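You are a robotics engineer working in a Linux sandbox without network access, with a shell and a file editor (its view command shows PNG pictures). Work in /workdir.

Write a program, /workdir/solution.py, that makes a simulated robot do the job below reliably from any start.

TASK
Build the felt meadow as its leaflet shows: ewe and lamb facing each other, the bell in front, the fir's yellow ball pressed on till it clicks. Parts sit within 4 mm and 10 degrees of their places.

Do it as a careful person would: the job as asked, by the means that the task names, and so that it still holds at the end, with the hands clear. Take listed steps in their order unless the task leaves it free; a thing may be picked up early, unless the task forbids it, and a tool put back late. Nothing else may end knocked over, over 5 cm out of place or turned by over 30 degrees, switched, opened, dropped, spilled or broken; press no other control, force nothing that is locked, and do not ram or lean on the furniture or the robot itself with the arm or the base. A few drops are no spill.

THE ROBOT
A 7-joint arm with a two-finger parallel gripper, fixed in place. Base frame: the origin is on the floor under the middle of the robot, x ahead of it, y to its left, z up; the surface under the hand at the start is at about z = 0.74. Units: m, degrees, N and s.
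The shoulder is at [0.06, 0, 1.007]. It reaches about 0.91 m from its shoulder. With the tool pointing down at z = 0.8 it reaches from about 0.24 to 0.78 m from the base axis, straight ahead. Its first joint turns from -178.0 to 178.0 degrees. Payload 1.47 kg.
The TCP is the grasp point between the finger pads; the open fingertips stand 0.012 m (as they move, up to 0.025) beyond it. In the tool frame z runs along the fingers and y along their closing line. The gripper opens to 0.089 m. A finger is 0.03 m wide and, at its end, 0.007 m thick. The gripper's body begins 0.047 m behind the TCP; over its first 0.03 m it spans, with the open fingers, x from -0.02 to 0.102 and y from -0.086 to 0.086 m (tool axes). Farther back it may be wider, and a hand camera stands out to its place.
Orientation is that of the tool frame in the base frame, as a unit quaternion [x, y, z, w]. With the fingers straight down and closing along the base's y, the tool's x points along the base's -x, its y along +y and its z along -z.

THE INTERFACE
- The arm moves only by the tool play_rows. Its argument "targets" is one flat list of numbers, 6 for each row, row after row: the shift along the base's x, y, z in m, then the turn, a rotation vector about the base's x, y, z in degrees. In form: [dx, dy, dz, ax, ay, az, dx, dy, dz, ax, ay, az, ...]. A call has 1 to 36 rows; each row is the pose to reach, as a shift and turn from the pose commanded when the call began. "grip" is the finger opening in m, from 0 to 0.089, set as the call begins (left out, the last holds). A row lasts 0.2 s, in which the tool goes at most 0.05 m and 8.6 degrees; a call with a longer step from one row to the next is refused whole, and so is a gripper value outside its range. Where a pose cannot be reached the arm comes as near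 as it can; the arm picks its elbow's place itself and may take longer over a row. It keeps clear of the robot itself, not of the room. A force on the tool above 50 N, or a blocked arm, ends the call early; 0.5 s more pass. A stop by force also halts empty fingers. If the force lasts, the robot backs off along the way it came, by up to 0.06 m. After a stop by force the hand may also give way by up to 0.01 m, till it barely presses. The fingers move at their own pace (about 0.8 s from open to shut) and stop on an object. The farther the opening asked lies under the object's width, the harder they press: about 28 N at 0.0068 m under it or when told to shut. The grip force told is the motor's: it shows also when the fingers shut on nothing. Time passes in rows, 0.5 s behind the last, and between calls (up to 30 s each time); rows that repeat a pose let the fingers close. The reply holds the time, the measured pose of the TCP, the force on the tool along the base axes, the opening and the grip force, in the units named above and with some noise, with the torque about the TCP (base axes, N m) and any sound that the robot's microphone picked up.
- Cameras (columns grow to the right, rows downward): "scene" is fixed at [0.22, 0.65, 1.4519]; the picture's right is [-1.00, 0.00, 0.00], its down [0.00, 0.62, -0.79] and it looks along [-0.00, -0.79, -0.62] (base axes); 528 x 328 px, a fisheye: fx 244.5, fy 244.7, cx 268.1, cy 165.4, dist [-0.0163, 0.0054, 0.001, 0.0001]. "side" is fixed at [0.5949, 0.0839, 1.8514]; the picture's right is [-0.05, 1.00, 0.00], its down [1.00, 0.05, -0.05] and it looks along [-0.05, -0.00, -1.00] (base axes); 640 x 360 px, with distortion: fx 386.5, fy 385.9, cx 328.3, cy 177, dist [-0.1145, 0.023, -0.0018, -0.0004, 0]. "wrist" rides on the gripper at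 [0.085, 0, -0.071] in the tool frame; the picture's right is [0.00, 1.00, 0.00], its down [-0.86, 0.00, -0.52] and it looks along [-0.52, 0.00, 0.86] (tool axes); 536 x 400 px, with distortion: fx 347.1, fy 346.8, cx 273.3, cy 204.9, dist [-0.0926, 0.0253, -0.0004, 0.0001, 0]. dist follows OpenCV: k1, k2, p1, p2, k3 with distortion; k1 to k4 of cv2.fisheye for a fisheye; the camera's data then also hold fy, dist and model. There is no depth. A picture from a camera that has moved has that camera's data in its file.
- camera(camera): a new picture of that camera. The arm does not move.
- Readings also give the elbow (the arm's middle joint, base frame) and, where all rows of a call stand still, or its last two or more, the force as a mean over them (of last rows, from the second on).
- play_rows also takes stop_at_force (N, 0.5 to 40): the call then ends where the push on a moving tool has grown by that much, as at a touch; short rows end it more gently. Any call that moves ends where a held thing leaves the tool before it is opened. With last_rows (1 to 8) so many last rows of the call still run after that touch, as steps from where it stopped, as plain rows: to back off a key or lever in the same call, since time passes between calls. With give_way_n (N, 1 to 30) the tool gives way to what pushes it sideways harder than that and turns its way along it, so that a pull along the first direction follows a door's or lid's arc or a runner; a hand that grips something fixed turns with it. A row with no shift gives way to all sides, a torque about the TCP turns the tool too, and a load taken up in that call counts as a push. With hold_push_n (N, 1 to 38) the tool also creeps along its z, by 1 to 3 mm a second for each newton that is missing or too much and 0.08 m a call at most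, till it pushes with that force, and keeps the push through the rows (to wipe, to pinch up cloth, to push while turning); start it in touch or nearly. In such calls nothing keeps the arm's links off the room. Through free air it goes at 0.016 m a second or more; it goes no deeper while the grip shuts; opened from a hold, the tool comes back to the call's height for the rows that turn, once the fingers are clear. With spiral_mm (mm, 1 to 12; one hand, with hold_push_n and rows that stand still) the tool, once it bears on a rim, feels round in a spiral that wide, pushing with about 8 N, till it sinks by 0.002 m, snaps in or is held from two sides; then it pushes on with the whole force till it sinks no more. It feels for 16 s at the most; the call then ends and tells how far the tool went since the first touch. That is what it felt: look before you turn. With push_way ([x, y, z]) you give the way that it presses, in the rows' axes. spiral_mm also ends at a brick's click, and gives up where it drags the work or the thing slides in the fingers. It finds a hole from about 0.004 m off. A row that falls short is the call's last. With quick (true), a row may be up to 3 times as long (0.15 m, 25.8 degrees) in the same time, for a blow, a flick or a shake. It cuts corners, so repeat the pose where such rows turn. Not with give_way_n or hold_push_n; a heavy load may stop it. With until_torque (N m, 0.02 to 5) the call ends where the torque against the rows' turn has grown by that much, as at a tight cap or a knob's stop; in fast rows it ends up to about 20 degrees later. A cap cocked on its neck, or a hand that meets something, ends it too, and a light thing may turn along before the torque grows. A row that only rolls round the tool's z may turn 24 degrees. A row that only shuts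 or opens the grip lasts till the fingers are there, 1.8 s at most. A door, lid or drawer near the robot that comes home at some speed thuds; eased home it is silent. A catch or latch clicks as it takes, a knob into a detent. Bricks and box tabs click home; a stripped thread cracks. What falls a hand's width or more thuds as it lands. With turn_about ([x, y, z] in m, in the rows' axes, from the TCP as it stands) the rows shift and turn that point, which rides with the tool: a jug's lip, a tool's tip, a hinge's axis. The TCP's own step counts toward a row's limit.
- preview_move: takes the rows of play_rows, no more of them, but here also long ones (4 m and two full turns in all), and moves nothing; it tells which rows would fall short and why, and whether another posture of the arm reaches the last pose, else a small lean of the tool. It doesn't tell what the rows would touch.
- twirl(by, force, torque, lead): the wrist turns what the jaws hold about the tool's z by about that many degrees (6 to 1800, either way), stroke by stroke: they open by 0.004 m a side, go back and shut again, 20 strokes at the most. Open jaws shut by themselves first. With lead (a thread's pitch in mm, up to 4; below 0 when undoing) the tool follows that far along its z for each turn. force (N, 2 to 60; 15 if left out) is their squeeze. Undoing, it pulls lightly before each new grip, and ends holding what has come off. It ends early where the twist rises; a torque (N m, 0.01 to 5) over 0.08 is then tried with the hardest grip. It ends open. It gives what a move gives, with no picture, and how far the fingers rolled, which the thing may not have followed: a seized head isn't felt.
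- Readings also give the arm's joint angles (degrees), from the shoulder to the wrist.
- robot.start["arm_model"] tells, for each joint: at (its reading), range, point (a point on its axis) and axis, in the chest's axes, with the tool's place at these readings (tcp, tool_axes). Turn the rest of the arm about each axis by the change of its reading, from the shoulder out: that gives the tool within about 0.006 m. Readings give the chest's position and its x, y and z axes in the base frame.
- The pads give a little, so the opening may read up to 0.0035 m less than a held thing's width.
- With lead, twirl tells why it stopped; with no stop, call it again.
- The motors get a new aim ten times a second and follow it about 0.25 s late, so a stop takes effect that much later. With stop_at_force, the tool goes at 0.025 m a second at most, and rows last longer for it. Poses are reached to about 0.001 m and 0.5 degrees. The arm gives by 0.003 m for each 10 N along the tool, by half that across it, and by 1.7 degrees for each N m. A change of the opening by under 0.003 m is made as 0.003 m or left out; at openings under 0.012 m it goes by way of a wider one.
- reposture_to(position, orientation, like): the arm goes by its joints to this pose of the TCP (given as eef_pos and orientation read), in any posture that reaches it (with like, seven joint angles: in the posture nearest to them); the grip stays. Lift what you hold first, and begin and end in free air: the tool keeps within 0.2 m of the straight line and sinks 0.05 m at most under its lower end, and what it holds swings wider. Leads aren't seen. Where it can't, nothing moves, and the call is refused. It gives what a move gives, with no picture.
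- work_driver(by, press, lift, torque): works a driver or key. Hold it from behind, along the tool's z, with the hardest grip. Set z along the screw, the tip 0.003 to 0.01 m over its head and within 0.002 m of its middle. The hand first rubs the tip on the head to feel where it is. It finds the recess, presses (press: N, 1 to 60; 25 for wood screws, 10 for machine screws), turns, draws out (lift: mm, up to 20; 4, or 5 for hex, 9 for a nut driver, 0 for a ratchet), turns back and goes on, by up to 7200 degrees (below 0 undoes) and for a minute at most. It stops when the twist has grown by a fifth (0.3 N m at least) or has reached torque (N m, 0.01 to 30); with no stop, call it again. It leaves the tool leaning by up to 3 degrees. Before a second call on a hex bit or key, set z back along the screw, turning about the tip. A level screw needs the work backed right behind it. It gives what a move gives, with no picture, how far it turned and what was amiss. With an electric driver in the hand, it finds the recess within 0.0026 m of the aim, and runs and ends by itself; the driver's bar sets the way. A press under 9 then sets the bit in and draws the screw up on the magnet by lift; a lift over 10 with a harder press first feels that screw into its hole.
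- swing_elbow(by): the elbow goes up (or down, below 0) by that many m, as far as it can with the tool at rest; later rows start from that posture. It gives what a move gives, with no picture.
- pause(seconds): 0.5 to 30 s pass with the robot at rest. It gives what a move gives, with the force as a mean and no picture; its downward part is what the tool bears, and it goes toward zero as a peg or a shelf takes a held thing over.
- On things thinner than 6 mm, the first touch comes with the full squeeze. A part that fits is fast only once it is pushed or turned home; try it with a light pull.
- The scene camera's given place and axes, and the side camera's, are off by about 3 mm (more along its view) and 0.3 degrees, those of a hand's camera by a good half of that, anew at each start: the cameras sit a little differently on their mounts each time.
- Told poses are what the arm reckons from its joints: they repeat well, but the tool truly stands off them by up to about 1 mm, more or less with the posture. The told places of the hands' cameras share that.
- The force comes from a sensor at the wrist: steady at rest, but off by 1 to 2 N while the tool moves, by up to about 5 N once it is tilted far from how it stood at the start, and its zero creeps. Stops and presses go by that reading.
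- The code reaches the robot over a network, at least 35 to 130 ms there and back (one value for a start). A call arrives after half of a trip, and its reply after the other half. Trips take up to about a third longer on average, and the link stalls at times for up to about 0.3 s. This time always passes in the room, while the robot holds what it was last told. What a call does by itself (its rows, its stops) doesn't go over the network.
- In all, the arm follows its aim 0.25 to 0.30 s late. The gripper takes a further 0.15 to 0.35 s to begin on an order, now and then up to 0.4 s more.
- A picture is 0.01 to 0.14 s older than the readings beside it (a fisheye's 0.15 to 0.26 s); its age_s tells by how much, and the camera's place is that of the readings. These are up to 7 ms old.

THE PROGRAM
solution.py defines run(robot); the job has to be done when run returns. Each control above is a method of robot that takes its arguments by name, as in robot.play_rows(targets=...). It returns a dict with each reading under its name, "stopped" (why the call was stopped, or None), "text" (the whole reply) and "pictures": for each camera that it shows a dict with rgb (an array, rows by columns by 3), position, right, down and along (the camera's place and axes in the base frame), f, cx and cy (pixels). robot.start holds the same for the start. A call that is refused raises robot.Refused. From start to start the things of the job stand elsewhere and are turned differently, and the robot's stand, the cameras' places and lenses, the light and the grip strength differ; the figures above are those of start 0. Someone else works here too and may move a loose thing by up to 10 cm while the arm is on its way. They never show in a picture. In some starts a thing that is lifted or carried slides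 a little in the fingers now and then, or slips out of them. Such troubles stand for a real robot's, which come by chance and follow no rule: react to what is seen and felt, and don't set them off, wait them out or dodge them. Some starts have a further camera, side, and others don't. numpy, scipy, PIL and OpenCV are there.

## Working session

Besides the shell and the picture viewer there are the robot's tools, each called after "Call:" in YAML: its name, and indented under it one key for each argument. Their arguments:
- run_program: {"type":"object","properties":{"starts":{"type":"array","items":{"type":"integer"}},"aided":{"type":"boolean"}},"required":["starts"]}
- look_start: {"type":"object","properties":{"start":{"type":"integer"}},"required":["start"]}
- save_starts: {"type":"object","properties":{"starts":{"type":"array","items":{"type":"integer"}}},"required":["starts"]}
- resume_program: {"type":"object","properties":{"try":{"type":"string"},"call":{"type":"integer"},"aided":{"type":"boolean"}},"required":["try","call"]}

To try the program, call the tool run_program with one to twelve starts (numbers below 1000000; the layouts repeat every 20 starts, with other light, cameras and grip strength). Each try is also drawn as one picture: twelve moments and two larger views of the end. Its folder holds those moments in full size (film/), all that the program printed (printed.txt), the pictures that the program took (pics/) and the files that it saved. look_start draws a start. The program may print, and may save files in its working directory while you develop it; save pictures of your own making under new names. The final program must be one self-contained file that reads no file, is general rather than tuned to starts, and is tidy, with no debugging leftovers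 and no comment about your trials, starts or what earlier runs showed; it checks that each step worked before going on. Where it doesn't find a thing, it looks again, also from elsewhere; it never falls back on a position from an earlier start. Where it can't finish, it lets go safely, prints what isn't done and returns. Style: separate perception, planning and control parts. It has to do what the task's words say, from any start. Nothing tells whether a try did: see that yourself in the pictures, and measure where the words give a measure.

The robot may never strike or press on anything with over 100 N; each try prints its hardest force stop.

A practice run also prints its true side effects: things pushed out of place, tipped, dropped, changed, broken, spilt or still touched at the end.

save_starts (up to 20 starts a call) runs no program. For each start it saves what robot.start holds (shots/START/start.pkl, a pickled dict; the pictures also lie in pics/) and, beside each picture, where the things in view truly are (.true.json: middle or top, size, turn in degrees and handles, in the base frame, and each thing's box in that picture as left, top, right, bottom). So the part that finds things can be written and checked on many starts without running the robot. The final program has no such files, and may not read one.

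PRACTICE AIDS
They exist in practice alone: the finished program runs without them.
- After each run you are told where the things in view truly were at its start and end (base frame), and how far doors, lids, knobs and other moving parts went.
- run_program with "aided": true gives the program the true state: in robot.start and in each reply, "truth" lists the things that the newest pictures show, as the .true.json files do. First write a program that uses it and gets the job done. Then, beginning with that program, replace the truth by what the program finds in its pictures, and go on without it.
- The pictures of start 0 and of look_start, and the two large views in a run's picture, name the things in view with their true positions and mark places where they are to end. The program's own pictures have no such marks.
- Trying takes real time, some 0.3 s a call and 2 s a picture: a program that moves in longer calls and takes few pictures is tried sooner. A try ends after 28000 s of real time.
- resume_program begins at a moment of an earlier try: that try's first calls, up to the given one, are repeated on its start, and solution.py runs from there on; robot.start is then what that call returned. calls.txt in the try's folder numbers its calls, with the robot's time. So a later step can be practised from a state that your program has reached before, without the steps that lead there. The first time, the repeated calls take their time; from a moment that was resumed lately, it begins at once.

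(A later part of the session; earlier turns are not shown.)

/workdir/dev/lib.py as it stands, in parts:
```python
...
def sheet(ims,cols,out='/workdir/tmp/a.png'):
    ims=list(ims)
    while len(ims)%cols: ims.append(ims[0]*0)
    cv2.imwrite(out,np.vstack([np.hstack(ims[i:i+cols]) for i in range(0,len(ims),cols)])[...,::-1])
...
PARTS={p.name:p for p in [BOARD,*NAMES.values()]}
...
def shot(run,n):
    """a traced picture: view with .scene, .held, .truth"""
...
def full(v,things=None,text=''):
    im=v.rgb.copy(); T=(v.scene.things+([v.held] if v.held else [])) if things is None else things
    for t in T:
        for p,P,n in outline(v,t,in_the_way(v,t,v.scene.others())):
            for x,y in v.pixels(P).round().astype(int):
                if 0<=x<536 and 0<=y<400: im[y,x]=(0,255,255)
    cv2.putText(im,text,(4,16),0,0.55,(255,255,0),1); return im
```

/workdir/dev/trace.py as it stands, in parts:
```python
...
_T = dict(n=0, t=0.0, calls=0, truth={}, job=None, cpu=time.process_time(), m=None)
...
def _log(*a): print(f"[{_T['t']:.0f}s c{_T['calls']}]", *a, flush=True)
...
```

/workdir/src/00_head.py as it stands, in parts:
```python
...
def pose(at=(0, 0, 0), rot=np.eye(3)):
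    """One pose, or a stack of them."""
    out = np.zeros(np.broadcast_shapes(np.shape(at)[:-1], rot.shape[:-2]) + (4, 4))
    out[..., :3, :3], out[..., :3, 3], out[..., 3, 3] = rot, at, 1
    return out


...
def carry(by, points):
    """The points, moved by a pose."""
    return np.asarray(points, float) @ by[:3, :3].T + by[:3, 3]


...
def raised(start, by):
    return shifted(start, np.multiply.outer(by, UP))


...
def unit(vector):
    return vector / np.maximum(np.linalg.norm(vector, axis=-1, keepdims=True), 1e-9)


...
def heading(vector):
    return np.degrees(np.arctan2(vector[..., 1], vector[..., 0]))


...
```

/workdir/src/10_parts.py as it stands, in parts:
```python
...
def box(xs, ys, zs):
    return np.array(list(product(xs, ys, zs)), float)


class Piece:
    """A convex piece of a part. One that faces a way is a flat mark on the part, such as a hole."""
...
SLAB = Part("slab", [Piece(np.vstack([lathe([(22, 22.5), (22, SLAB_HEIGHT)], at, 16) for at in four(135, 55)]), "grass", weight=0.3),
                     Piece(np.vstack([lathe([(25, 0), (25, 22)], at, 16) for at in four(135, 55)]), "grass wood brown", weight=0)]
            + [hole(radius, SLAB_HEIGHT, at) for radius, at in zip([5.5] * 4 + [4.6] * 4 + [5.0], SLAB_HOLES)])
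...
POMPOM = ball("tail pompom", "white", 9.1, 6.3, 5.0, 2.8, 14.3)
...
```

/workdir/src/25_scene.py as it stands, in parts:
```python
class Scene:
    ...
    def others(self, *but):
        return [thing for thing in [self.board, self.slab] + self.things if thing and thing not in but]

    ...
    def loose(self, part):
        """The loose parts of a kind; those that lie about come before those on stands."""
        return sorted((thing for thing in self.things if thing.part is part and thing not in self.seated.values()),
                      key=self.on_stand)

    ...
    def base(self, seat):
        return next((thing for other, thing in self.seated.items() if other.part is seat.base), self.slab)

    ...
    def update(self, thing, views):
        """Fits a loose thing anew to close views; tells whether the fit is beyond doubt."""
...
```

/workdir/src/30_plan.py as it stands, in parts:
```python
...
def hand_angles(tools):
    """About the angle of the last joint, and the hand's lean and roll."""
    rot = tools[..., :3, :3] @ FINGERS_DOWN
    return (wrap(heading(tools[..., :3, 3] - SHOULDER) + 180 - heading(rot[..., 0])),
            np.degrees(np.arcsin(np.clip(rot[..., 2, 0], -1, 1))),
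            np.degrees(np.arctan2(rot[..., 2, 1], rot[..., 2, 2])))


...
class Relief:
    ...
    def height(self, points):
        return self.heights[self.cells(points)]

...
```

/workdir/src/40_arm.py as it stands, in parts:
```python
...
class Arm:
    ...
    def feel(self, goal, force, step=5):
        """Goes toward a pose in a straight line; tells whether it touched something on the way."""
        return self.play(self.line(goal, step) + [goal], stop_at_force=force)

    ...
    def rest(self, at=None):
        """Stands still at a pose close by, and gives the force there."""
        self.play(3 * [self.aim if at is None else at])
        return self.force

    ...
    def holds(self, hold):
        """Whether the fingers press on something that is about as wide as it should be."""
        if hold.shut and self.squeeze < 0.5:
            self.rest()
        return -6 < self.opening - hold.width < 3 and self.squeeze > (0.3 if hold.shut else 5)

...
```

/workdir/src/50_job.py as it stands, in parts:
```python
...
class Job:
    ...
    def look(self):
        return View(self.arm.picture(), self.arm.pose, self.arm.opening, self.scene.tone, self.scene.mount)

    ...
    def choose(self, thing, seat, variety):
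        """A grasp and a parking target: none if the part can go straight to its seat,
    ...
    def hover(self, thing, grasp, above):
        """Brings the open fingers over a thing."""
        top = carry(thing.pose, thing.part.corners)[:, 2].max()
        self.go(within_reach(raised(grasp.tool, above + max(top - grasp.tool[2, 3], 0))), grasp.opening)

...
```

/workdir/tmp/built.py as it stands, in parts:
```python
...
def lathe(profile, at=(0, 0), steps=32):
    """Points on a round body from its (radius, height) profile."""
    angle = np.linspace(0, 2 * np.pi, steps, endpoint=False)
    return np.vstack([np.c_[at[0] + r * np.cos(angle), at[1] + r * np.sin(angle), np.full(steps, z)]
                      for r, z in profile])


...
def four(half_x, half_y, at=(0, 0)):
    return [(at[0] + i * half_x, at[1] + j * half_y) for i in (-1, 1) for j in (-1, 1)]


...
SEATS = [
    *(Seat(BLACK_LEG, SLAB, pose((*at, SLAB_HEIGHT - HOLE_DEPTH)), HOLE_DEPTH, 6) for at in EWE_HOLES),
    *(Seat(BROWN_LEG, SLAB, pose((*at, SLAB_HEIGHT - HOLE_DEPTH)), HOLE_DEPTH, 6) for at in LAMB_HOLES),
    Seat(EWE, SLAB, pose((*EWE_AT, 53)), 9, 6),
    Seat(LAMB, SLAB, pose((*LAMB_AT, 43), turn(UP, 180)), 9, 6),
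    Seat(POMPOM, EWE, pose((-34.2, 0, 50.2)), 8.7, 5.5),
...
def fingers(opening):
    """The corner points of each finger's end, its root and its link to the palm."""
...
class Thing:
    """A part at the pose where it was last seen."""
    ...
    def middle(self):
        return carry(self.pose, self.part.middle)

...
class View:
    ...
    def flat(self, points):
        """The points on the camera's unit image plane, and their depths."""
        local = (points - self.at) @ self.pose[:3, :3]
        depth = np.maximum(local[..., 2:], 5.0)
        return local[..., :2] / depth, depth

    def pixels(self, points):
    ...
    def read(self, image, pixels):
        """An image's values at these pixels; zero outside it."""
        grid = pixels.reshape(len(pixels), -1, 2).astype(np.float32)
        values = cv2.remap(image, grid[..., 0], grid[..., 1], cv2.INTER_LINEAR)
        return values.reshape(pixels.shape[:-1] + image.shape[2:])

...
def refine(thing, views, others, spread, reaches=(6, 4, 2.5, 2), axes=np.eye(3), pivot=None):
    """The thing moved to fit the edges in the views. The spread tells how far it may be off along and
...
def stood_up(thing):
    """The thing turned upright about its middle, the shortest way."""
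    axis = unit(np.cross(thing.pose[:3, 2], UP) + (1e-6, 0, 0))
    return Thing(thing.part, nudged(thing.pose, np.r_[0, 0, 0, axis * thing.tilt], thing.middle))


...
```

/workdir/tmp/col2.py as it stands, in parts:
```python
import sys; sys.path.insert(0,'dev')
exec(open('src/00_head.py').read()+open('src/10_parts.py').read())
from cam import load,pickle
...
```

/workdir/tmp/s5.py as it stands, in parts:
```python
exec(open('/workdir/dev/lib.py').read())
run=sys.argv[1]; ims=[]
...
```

```bash
cd /workdir; cat > dev/l.sh <<'E'
#!/bin/bash
# l.sh run from-pattern lines [grep -v pattern] [width]
sed -n "/$2/,\$p" /workdir/runs/$1/log.txt | grep -v "^Trouble${4:+\\|$4}" | head -${3:-30} | sed -e 's/ \+/ /g' -e 's/\[ /[/g' -e 's/ \]/]/g' -e 's/stopped in row//' -e 's/the held thing left the tool; the commanded pose is.*/LEFT/' -e "s/\['run', 'build', 'fill', /[/" -e "s/\['build', 'fill', /[/" -e "s/'//g" | cut -c1-${5:-140}
E
chmod +x dev/l.sh; dev/l.sh 033_start100 "update tail" 16; echo; dev/l.sh 033_start108 "update tail" 60 "xx"
```

```text
[516s c308] v56 update tail pompom False d[0.6 0.3 0.] tilt0 m1.00/0.89/0.92 
[520s c311] v57 update tail pompom False d[0.2 -0.2 -0.] tilt0 m1.00/0.88/0.88 m1.00/0.89/0.88 
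[526s c314] v58 update tail pompom True d[-0.1 -0. -0.] tilt0 m1.00/0.89/0.88 m1.00/0.98/0.94 
[533s c318] raise the fingers met something at the tail pompom [step, take]
[539s c322] v59 update tail pompom False d[0.4 0.3 0.] tilt0 m1.00/0.91/0.93 
[543s c325] v60 update tail pompom False d[-0.1 -0.2 -0.] tilt0 m1.00/0.90/0.91 m1.00/0.88/0.87 
[549s c328] v61 update tail pompom True d[-0.1 -0.1 0.] tilt0 m1.00/0.88/0.88 m1.00/0.97/0.89 
[556s c332] raise the fingers met something at the tail pompom [step, take]
[560s c336] v62 update tail pompom False d[-0.1 0.1 -0.] tilt0 m1.00/0.97/0.98 
[564s c339] v63 update tail pompom False d[-0.1 -0.2 0.] tilt0 m1.00/0.98/0.97 m1.00/0.98/0.98 
[571s c342] v64 update tail pompom True d[0. 0.1 0.] tilt0 m1.00/0.98/0.96 m1.00/0.84/0.83 
[582s c350] TAKE tail pompom h0 at[0. 0. 21.5] ang[55.5 -0. 0.] w15.2 gf2.0
[584s c352] v65 held d[-0.3 -0. 0.5] r[-0. -0.1 0.] m0.81/0.10/0.61 
[584s c352] v65 base d[-1. 0. 0.1] r[-0.4 -0.5 0.8] m0.95/0.98/0.91
[592s c356] insert True short0.0 T[3.1] ang[47. -0.2 -0.] F[0.5 0.2 2.3]
[599s c361] v66 seated tail pompom ok d[0.3 0.4 -1.6] r[-0.1 0.1 -0.] m1.00/0.99/0.48 

[410s c262] v51 update tail pompom False d[-0.3 -2.3 -0.] tilt0 m1.00/0.90/0.82 
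[415s c265] v52 update tail pompom False d[0.6 0.8 2.] tilt0 m1.00/0.89/0.83 m1.00/0.84/0.87 
[423s c268] v53 update tail pompom True d[0.1 -0.1 -0.4] tilt0 m1.00/0.84/0.87 m1.00/0.94/0.95 
[438s c275] TAKE tail pompom h0 at[-0. 0. 20.2] ang[-39.5 -7.5 0.] w14.8 gf2.3
[443s c277] v54 held d[-0.3 -0.1 -2.6] r[-0. -0. 0.] m0.77/0.08/0.61 
[443s c277] v54 base d[-0.6 -2.1 -0.] r[-0.5 -0.4 0.9] m0.96/0.98/0.89
[500s c311] insert False short2.5 T[6.0] ang[68.9 -7.8 0.] F[-0.3 0.1 -0.2]
[502s c313] v55 held d[0. -0. 0.1] r[0. 0. 0.] m0.77/0.07/0.06 
[502s c313] v55 base d[-0.1 -0.3 0.2] r[-0.1 0. -0.2] m0.97/0.98/0.90
[518s c323] insert True short2.5 T[] ang[69.1 -7.8 0.] F[-0.4 0.3 0.9]
[520s c325] HEARD : thud
[524s c328] v56 seated tail pompom NONE d[0.3 0. -1.1] r[-0. 0.1 -0.] m1.00/0.78/0.33 
[527s c330] v57 seated tail pompom NONE d[0.4 0. -0.8] r[-0. 0.1 0.] m1.00/0.78/0.23 
[534s c332] v58 seated tail pompom NONE d[0.4 -0.1 -1.3] r[0.1 0.2 -0.] m1.00/0.73/0.25 
[534s c332] raise the tail pompom does not sit in its place [run, run, build, fill, step, confirm]
[538s c335] v59 seated tail pompom NONE d[-0.3 0. 1.7] r[0. -0.1 -0.] m1.00/0.35/0.07 
[541s c337] v60 seated tail pompom NONE d[-0.3 0.6 -0.4] r[-0.2 -0.1 0.] m1.00/0.60/0.18 
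[545s c339] v61 seated tail pompom NONE d[0. 0.7 0.4] r[-0.3 -0. 0.] m1.00/0.65/0.15 
[559s c345] v64 update tail pompom False d[0.1 -0.4 -0.] tilt135 m1.00/0.93/0.95 
[566s c347] v65 update tail pompom False d[0.3 -0.1 -0.1] tilt134 m1.00/0.93/0.93 m1.00/0.94/0.82 
[573s c349] v66 update tail pompom True d[0.1 -0.1 -0.] tilt135 m1.00/0.95/0.86 m0.96/0.81/0.75 
[590s c354] raise the fingers met something at the tail pompom [step, take]
[600s c358] v67 update tail pompom False d[-0.2 0.2 0.1] tilt136 m1.00/0.93/0.94 
[607s c360] v68 update tail pompom False d[-0. -0.2 -0.] tilt136 m1.00/0.93/0.94 m1.00/0.93/0.87 
[614s c362] v69 update tail pompom True d[-0. -0. -0.1] tilt138 m1.00/0.93/0.80 m0.85/0.92/0.83 
[626s c367] raise the fingers met something at the tail pompom [step, take]
[634s c371] v70 update tail pompom False d[0.3 0. 0.1] tilt134 m1.00/0.94/0.88 
[641s c373] v71 update tail pompom False d[-0.1 0. -0.] tilt134 m1.00/0.95/0.88 m1.00/0.93/0.94 
[649s c375] v72 update tail pompom True d[0.1 -0. -0.] tilt135 m1.00/0.92/0.94 m0.56/0.90/0.86 
[659s c379] raise the fingers met something at the tail pompom [step, take]
[668s c383] v73 update tail pompom False d[-0.1 -0.2 0.] tilt135 m1.00/0.93/0.93 
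[676s c386] v74 update tail pompom False d[-0. -0. -0.] tilt137 m1.00/0.93/0.93 m1.00/0.94/0.98 
[688s c389] v75 update tail pompom True d[0. 0. -0.] tilt137 m1.00/0.94/0.98 m0.68/0.88/0.86 
[699s c394] raise the fingers met something at the tail pompom [step, take]
[707s c398] v76 update tail pompom False d[-0.2 0.4 0.1] tilt133 m1.00/0.95/0.88 
[714s c401] v77 update tail pompom False d[0.2 -0.3 -0.1] tilt135 m1.00/0.94/0.85 m1.00/0.92/0.82 
[724s c404] v78 update tail pompom True d[-0.1 -0.2 -0.] tilt136 m1.00/0.91/0.81 m1.00/0.94/0.91 
[742s c412] TAKE tail pompom h0 at[8. 0. 23.5] ang[60.4 -13.9 -5.3] w14.8 gf1.9
[750s c416] PARKED
[757s c419] v79 update tail pompom False d[0.9 -0.6 -5.] tilt122 m1.00/0.95/0.90 
[763s c422] v80 update tail pompom False d[0.2 -0.4 -0.1] tilt120 m1.00/0.94/0.86 m1.00/0.96/0.86 
[770s c425] v81 update tail pompom True d[-0. -0.2 -0.1] tilt121 m1.00/0.96/0.90 m1.00/0.95/0.83 
[785s c434] STOP  1: LEFT
[785s c434] raise  1: LEFT
[793s c438] v82 update tail pompom False d[-0.5 0.7 -0.2] tilt137 m1.00/0.96/0.81 
[797s c441] v83 update tail pompom False d[-0.1 -0. 0.] tilt141 m1.00/0.94/0.81 m1.00/0.96/0.90 
[804s c444] v84 update tail pompom True d[-0. -0.3 0.1] tilt132 m1.00/0.96/0.82 m1.00/0.95/0.86 
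[817s c451] TAKE tail pompom h0 at[-8. 0. 23.5] ang[0.4 12.3 2.1] w14.8 gf1.2
[825s c455] PARKED
[830s c456] UNWOUND
[834s c459] v85 update tail pompom False d[-0.2 -1.4 -2.1] tilt0 m1.00/1.00/0.90 
[838s c462] v86 update tail pompom False d[-0.3 0.1 0.] tilt0 m1.00/1.00/0.87 m1.00/0.99/0.90 
[843s c465] v87 update tail pompom True d[0.3 0.7 1.4] tilt0 m1.00/0.99/0.96 m1.00/0.97/0.99 
[854s c472] TAKE tail pompom h0 at[4. 0. 20.2] ang[57.4 -0. -0.] w15.2 gf1.6
[856s c474] v88 held d[-0.4 -0.1 0.2] r[-0. -0. 0.] m0.79/0.26/0.61 
[856s c474] v88 base d[0.4 -0.3 -0.1] r[-0. 0. -0.2] m0.95/0.98/0.91
[868s c481] insert True short1.0 T[6.1, 2.9] ang[69.7 -0.1 -0.5] F[0. 0.3 2.7]
[875s c486] v89 seated tail pompom NONE d[0.1 0.3 -1.] r[-0.1 0.1 -0.] m1.00/0.76/0.32 
[878s c488] v90 seated tail pompom NONE d[0.2 0.3 -0.7] r[-0.1 0.1 -0.] m1.00/0.77/0.22 
[884s c490] v91 seated tail pompom NONE d[0.4 0.5 -0.2] r[-0.2 0.2 -0.] m1.00/0.67/0.17 
```

```bash
cd /workdir && cat > tmp/s6.py <<'E'
exec(open('/workdir/dev/lib.py').read())
# s6.py RUN part span n...
run,part,span=sys.argv[1],PARTS[sys.argv[2]],float(sys.argv[3]); ims=[]
for n in map(int,sys.argv[4:]):
    v=shot(run,n); T=[v.held] if v.held and v.held.part is part else [t for t in v.scene.things if t.part is part]
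    if not T: T=[Thing(part,v.scene.base(next(s for s in SEATS if s.part is part)).pose@next(s for s in SEATS if s.part is part).at)]
    t=T[0]; m=v.pixels(t.middle[None])[0]; sz=260; sc=sz/(span*347/np.linalg.norm(t.middle-v.at))
    im=cv2.warpAffine(v.rgb,np.array([[-sc,0,sz/2+m[0]*sc],[0,-sc,sz/2+m[1]*sc]]),(sz,sz),flags=cv2.INTER_CUBIC)
    cv2.putText(im,f"v{n} dip{np.degrees(np.arcsin(unit(v.at-t.middle)[2])):.0f} yaw{heading(t.middle-v.at):.0f}",(2,12),0,.45,(255,255,0),1); ims.append(im)
sheet(ims,min(6,len(ims)))
E
python tmp/s6.py 033_start108 "tail pompom" 55 51 52 53 54 64 65 66 79 82 85 86 87
```

```text
(no output)
```

View /workdir/tmp/a.png

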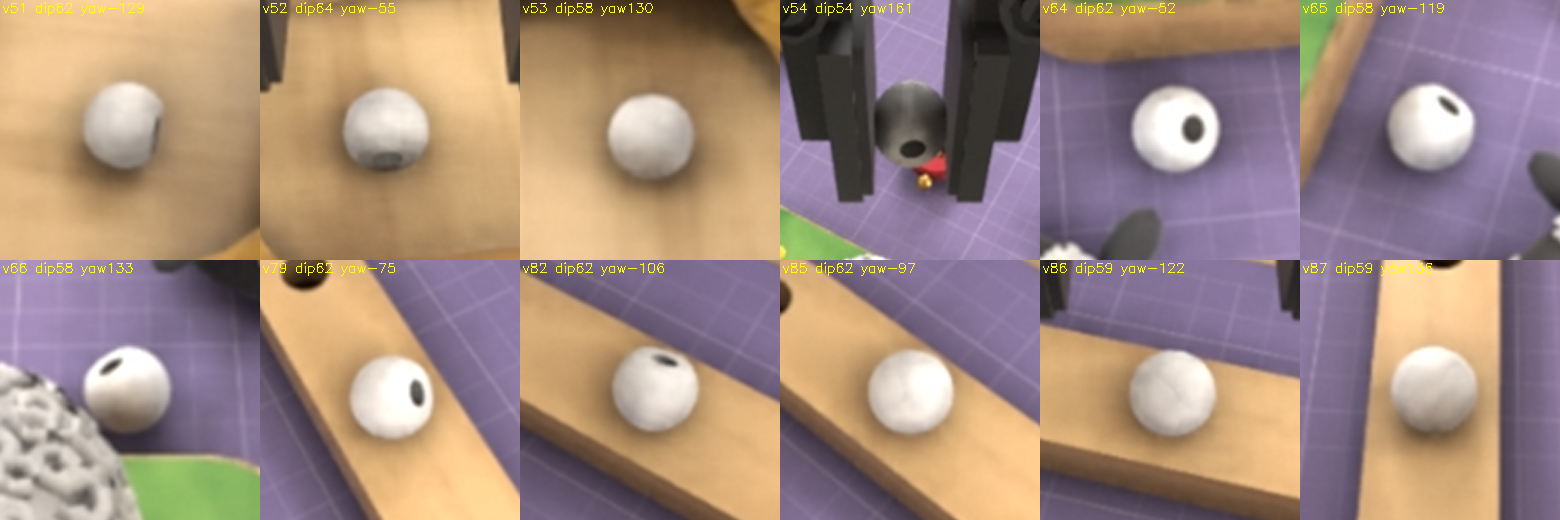

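```bash
cd /workdir && cat > tmp/e.py <<'E'
seat=SEATS[10]; thing=scene.loose(POMPOM)[0]
scene.update(thing,[job.look()])
grasp,parking=job.choose(thing,seat,0); _log(np.array(hand_angles(grasp.tool)),grasp.tool[:3,3],grasp.opening)
job.hover(thing,grasp,30); _log(arm.pose[:3,3],arm.force,_T['reply']['joint angles'])
for h in (25,3):
    t=arm.feel(raised(grasp.tool,h),4); _log(h,t,arm.pose[:3,3]-grasp.tool[:3,3],arm.force,_T['reply']['wrist_torque'],_T['reply']['stopped']); job.look()
    if t: _log('rest',arm.rest(),_T['reply']['wrist_torque']); break
E
python dev/resume.py 033_start100 58 tmp/e.py 3000; grep -c "met something" runs/0[23]*/log.txt | grep -v ":0"
```

```text
picture call 314
runs/022_start3/log.txt:2
runs/033_start100/log.txt:4
runs/033_start108/log.txt:8
```

Call:
resume_program:
  try: "033_start100"
  call: 313

```text
start 100: the program ran to its end; ended at 530 s after 6 calls; force stops 0; side effects: fm base is still touched; picture: runs/035_start100/film.png
truly, at the start (base frame, m): meadow slab middle [0.566, 0.17, 0.761], turned -45.0 degrees; black leg middle [0.346, 0.177, 0.779], turned -45.0 degrees; black leg middle [0.377, 0.146, 0.779], turned -45.0 degrees; black leg middle [0.408, 0.115, 0.779], turned -45.0 degrees; black leg middle [0.439, 0.084, 0.779], turned -45.0 degrees; ewe body middle [0.4, 0.443, 0.785], turned 157.0 degrees; ewe head middle [0.307, 0.394, 0.763], turned -164.0 degrees; bell collar middle [0.4, 0.316, 0.76], turned -35.0 degrees; tail pompom middle [0.37, 0.231, 0.757], turned -113.0 degrees; brown leg middle [0.48, 0.043, 0.774], turned -45.0 degrees; brown leg middle [0.511, 0.012, 0.774], turned -45.0 degrees; brown leg middle [0.542, -0.019, 0.774], turned -45.0 degrees; brown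 leg middle [0.573, -0.05, 0.774], turned -45.0 degrees; lamb body middle [0.712, -0.209, 0.773], turned -79.0 degrees; lamb head middle [0.221, 0.346, 0.759], turned 1.0 degrees; fir trunk middle [0.672, -0.05, 0.816], turned -45.0 degrees
truly, at the end (base frame, m): meadow slab middle [0.566, 0.17, 0.761], turned -45.0 degrees; black leg middle [0.491, 0.254, 0.785], turned -45.0 degrees; black leg middle [0.509, 0.273, 0.785], turned -29.0 degrees; black leg middle [0.523, 0.222, 0.785], turned -45.0 degrees; black leg middle [0.542, 0.241, 0.785], turned 0.0 degrees; ewe body middle [0.517, 0.248, 0.838], turned -45.0 degrees; ewe head middle [0.307, 0.394, 0.763], turned -164.0 degrees; bell collar middle [0.4, 0.316, 0.76], turned -35.0 degrees; tail pompom middle [0.37, 0.231, 0.757], turned -113.0 degrees; brown leg middle [0.543, 0.122, 0.78], turned -30.0 degrees; brown leg middle [0.557, 0.136, 0.78], turned -30.0 degrees; brown leg middle [0.567, 0.097, 0.78], turned -29.0 degrees; brown leg middle [0.582, 0.112, 0.78], turned -30.0 degrees; lamb body middle [0.565, 0.115, 0.818], turned 136.0 degrees; lamb head middle [0.221, 0.346, 0.759], turned 1.0 degrees; fir trunk middle [0.672, -0.049, 0.816], turned -45.0 degrees
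[530s c6] END cpu 1
```

```bash
cd /workdir && cat runs/035_start100/log.txt | cut -c1-200; python - <<'E'
exec(open('/workdir/dev/lib.py').read())
import glob
n=len(glob.glob('/workdir/runs/035_start100/v*.pkl'))
a=full(shot('035_start100',n)); f=sorted(glob.glob('/workdir/runs/035_start100/film/*'))[-1]; b=cv2.imread(f)[...,::-1]
cv2.imwrite('/workdir/tmp/a.png',np.hstack([a,b])[...,::-1])
E
```

```text
[525s c1]   v1 update tail pompom False d[-0.3 -0.2  0. ] tilt0 m1.00/0.98/0.97 
[525s c1] [-39.4  -0.   -0. ] [369.6 231.1 775.5] 34.2
[527s c2] [369.7 231.  805.3] [1.  0.2 1.3] [69.3, 1.7, -32.4, 146.0, 1.6, 32.4, -40.6]
[528s c3] 25 False [-0.5 -0.5 24.8] [1.1 0.  1.6] [-0.01, 0.16, 0.0] None
[530s c5] 3 False [-0.3 -0.2  2.4] [0.8 0.1 1.4] [-0.02, 0.13, 0.0] None
[530s c6] END cpu 1
```

View /workdir/tmp/a.png

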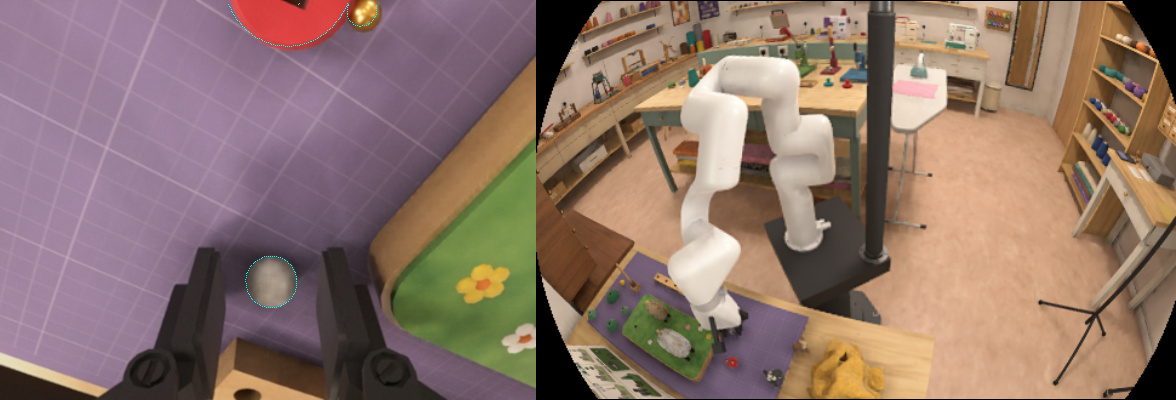

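```bash
cd /workdir && python - <<'E'
exec(open('/workdir/dev/lib.py').read())
def draw(v,s=2):
    im=cv2.resize(v.rgb,None,fx=s,fy=s,interpolation=cv2.INTER_CUBIC); sl=v.scene.slab
    for r,z,c in ((25,0,(0,255,255)),(25,22,(255,255,0)),(22,23,(255,0,0))):
        P=np.vstack([lathe([(r,z)],at,64) for at in four(135,55)]); h=ConvexHull(P[:,:2]).vertices; P=P[h]
        P=np.vstack([np.linspace(a,b,max(2,int(np.linalg.norm(a-b)/2))) for a,b in zip(P,np.roll(P,-1,0))])
        W=carry(sl.pose,P); ok=np.abs(v.flat(W)[0]).max(1)<0.9
        for x,y in (v.pixels(W[ok])*s+s/2-.5).round().astype(int): cv2.circle(im,(x,y),1,c,-1)
    for pts in fingers(v.opening)[::3]:
        cv2.polylines(im,[cv2.convexHull((v.pixels(carry(v.tool,pts))*s).astype(np.int32))],True,(0,255,0),1)
    return im
a=draw(shot('035_start100',3))[300:800,500:]; b=draw(shot('035_start100',2))[300:800,500:]; c=draw(shot('033_start100',8),1.25)
cv2.imwrite('/workdir/tmp/a.png',np.hstack([a,b,c])[...,::-1])
E
```

```text
(no output)
```

View /workdir/tmp/a.png

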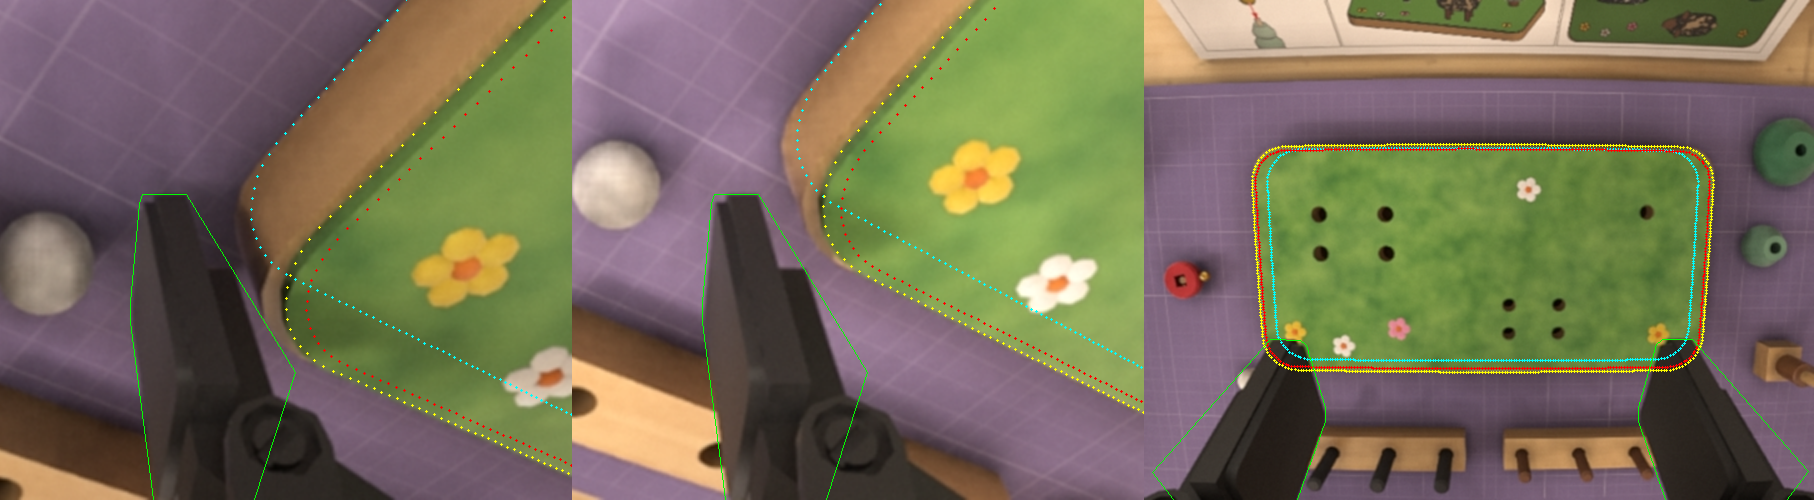

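```bash
cd /workdir && python - <<'E'
def sub(f,a,b):
    s=open(f).read(); assert s.count(a)==1,(f,a,s.count(a)); open(f,'w').write(s.replace(a,b))
sub('src/10_parts.py','''Piece(np.vstack([lathe([(25, 0), (25, 22)], at, 16) for at in four(135, 55)]), "grass wood brown", weight=0)]''','''Piece(box((-160, 160), (-80, 80), (0, 22)), "grass wood brown", weight=0)]''')
E
cat > tmp/h1.py <<'E'
exec(open('/workdir/dev/lib.py').read())
import re
from multiprocessing import Pool
jobs=[]
for f in sorted(glob.glob('/workdir/runs/033_*/log.txt'))+sorted(glob.glob('/workdir/runs/023_*/log.txt')):
    L=re.findall(r'v(\d+) update (tail pompom|yellow ball) (\w+) .*tilt(\d+)',open(f).read())
    for a,b,c in zip(L,L[1:],L[2:]):
        if int(a[0])+2==int(c[0]) and a[2]==b[2]=='False' and c[2]=='True': jobs.append((f.split('/')[-2],int(a[0]),a[1],int(c[3])))
def one(j):
    run,n,name,tilt=j; V=[shot(run,n+k) for k in range(3)]; sc=V[-1].scene; part=PARTS[name]; t=sc.loose(part)[0]; others=sc.others(t)
    ball=refine(stood_up(t),V,others,(5,5,5,0.01,0.01,0.01),(6,4,3,2.5,2)); c=carry(ball.pose,part.holds[0].at)
    return f"{run[-8:]} v{n} {name[:4]} tilt{tilt} ground{sc.ground.height(c):.0f} over upright {c[2]-sc.ground.height(c)-part.holds[0].at[2]:.1f}"
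with Pool(4) as p: print('\n'.join(sorted(p.map(one,jobs),key=lambda s:(s.split()[2],s.split()[3]!='tilt0',float(s.split()[-1])))))
E
python tmp/h1.py | paste - - | cut -c1-130
```

```text
start110 v42 tail tilt0 ground749 over upright -0.6	start100 v56 tail tilt0 ground749 over upright -0.2
start118 v59 tail tilt0 ground749 over upright -0.2	start100 v59 tail tilt0 ground749 over upright 0.0
start103 v45 tail tilt0 ground749 over upright 0.2	start100 v62 tail tilt0 ground749 over upright 0.3
start101 v42 tail tilt0 ground749 over upright 0.3	start117 v42 tail tilt0 ground749 over upright 0.3
start113 v42 tail tilt0 ground749 over upright 0.5	start116 v45 tail tilt0 ground749 over upright 1.1
start108 v97 tail tilt0 ground740 over upright 1.4	start111 v45 tail tilt0 ground749 over upright 1.4
start108 v85 tail tilt0 ground763 over upright 1.5	start108 v51 tail tilt0 ground740 over upright 1.6
start108 v64 tail tilt135 ground749 over upright 1.4	start108 v79 tail tilt121 ground763 over upright 1.6
start108 v76 tail tilt136 ground749 over upright 1.8	start108 v82 tail tilt132 ground763 over upright 1.8
start108 v67 tail tilt138 ground749 over upright 2.0	start108 v70 tail tilt135 ground749 over upright 2.0
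start108 v73 tail tilt137 ground749 over upright 2.4	start118 v99 yell tilt0 ground749 over upright -0.8
start101 v83 yell tilt0 ground749 over upright -0.6	3_start3 v14 yell tilt0 ground749 over upright -0.6
start118 v94 yell tilt0 ground749 over upright -0.5	start117 v77 yell tilt0 ground749 over upright -0.4
start103 v82 yell tilt0 ground749 over upright -0.3	_start18 v19 yell tilt0 ground749 over upright -0.3
start110 v77 yell tilt0 ground749 over upright -0.2	start117 v80 yell tilt0 ground749 over upright -0.2
start100 v105 yell tilt0 ground749 over upright -0.1	_start18 v13 yell tilt0 ground749 over upright -0.1
start100 v99 yell tilt0 ground749 over upright -0.0	3_start2 v13 yell tilt0 ground749 over upright -0.0
3_start0 v13 yell tilt0 ground749 over upright 0.2	start113 v92 yell tilt0 ground749 over upright 0.3
3_start1 v13 yell tilt0 ground749 over upright 0.3	3_start1 v28 yell tilt0 ground749 over upright 0.3
start113 v102 yell tilt0 ground749 over upright 0.4	3_start0 v43 yell tilt0 ground749 over upright 0.4
_start15 v13 yell tilt0 ground749 over upright 0.4	_start17 v13 yell tilt0 ground749 over upright 0.4
start113 v78 yell tilt0 ground749 over upright 0.7	_start14 v13 yell tilt0 ground749 over upright 0.8
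_start17 v56 yell tilt0 ground772 over upright 0.8	start113 v99 yell tilt0 ground749 over upright 0.9
_start10 v13 yell tilt0 ground749 over upright 1.2	start116 v83 yell tilt0 ground749 over upright 1.3
start116 v87 yell tilt0 ground749 over upright 1.3	start111 v84 yell tilt0 ground749 over upright 1.4
3_start3 v37 yell tilt84 ground749 over upright -0.7	3_start3 v49 yell tilt84 ground749 over upright -0.5
3_start3 v53 yell tilt83 ground749 over upright -0.5	3_start3 v41 yell tilt83 ground749 over upright -0.4
3_start3 v45 yell tilt78 ground749 over upright -0.4	3_start3 v33 yell tilt76 ground749 over upright -0.2
3_start1 v51 yell tilt91 ground749 over upright 1.9	start113 v89 yell tilt110 ground763 over upright 2.2
start113 v96 yell tilt75 ground749 over upright 2.2	3_start1 v55 yell tilt91 ground749 over upright 2.4
_start14 v32 yell tilt136 ground749 over upright 2.8	_start14 v44 yell tilt136 ground749 over upright 2.9
3_start0 v35 yell tilt154 ground749 over upright 3.0	_start14 v36 yell tilt135 ground749 over upright 3.0
_start14 v48 yell tilt136 ground749 over upright 3.0	3_start1 v47 yell tilt152 ground749 over upright 3.1
_start14 v29 yell tilt134 ground749 over upright 3.1	_start14 v52 yell tilt135 ground749 over upright 3.1
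start113 v86 yell tilt105 ground763 over upright 3.2	start113 v107 yell tilt168 ground749 over upright 3.2
_start14 v40 yell tilt135 ground749 over upright 3.2	start113 v83 yell tilt167 ground749 over upright 3.3
3_start0 v39 yell tilt168 ground749 over upright 3.3	start113 v110 yell tilt108 ground763 over upright 3.4
_start14 v25 yell tilt94 ground772 over upright 3.6	3_start0 v30 yell tilt167 ground749 over upright 3.7
3_start3 v29 yell tilt171 ground772 over upright 3.8	3_start1 v43 yell tilt167 ground772 over upright 4.0
_start15 v29 yell tilt150 ground772 over upright 4.2	_start10 v25 yell tilt168 ground772 over upright 4.6
```

```bash
cd /workdir && cat > tmp/h2.py <<'E'
exec(open('/workdir/tmp/h1.py').read().split('def one')[0])
def one(j):
    run,n,name,tilt=j; V=[shot(run,n+k) for k in range(3)]; sc=V[-1].scene; part=PARTS[name]; t=sc.loose(part)[0]; others=sc.others(t)
    ball=refine(stood_up(t),V,others,(5,5,2.5,0.01,0.01,0.01),(6,4,3,2.5,2))
    return j,ball.pose,[(v.rgb,v.tones,v.tool,v.pose,v.focal,v.centre,v.distortion,v.opening) for v in V][:0],crops(V,ball)
def crops(V,ball):
    out=[]
    for v in V:
        c=carry(ball.pose,ball.part.holds[0].at); m=v.pixels(c[None])[0]; sz=80; sc=sz/(ball.part.holds[0].width*1.3*347/np.linalg.norm(c-v.at))
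        out.append(cv2.warpAffine(v.rgb,np.array([[-sc,0,sz/2+m[0]*sc],[0,-sc,sz/2+m[1]*sc]]),(sz,sz),flags=cv2.INTER_CUBIC))
    return np.hstack(out)
with Pool(4) as p: R=p.map(one,jobs)
pickle.dump([(j,q) for j,q,_,_ in R],open('/workdir/tmp/balls.pkl','wb'))
ims=[]
for k,(j,q,_,im) in enumerate(R):
    cv2.putText(im,f"{k} t{j[3]}",(1,10),0,.4,(0,255,255),1); ims.append(im)
sheet(ims,7)
E
python tmp/h2.py
```

```text
(no output)
```

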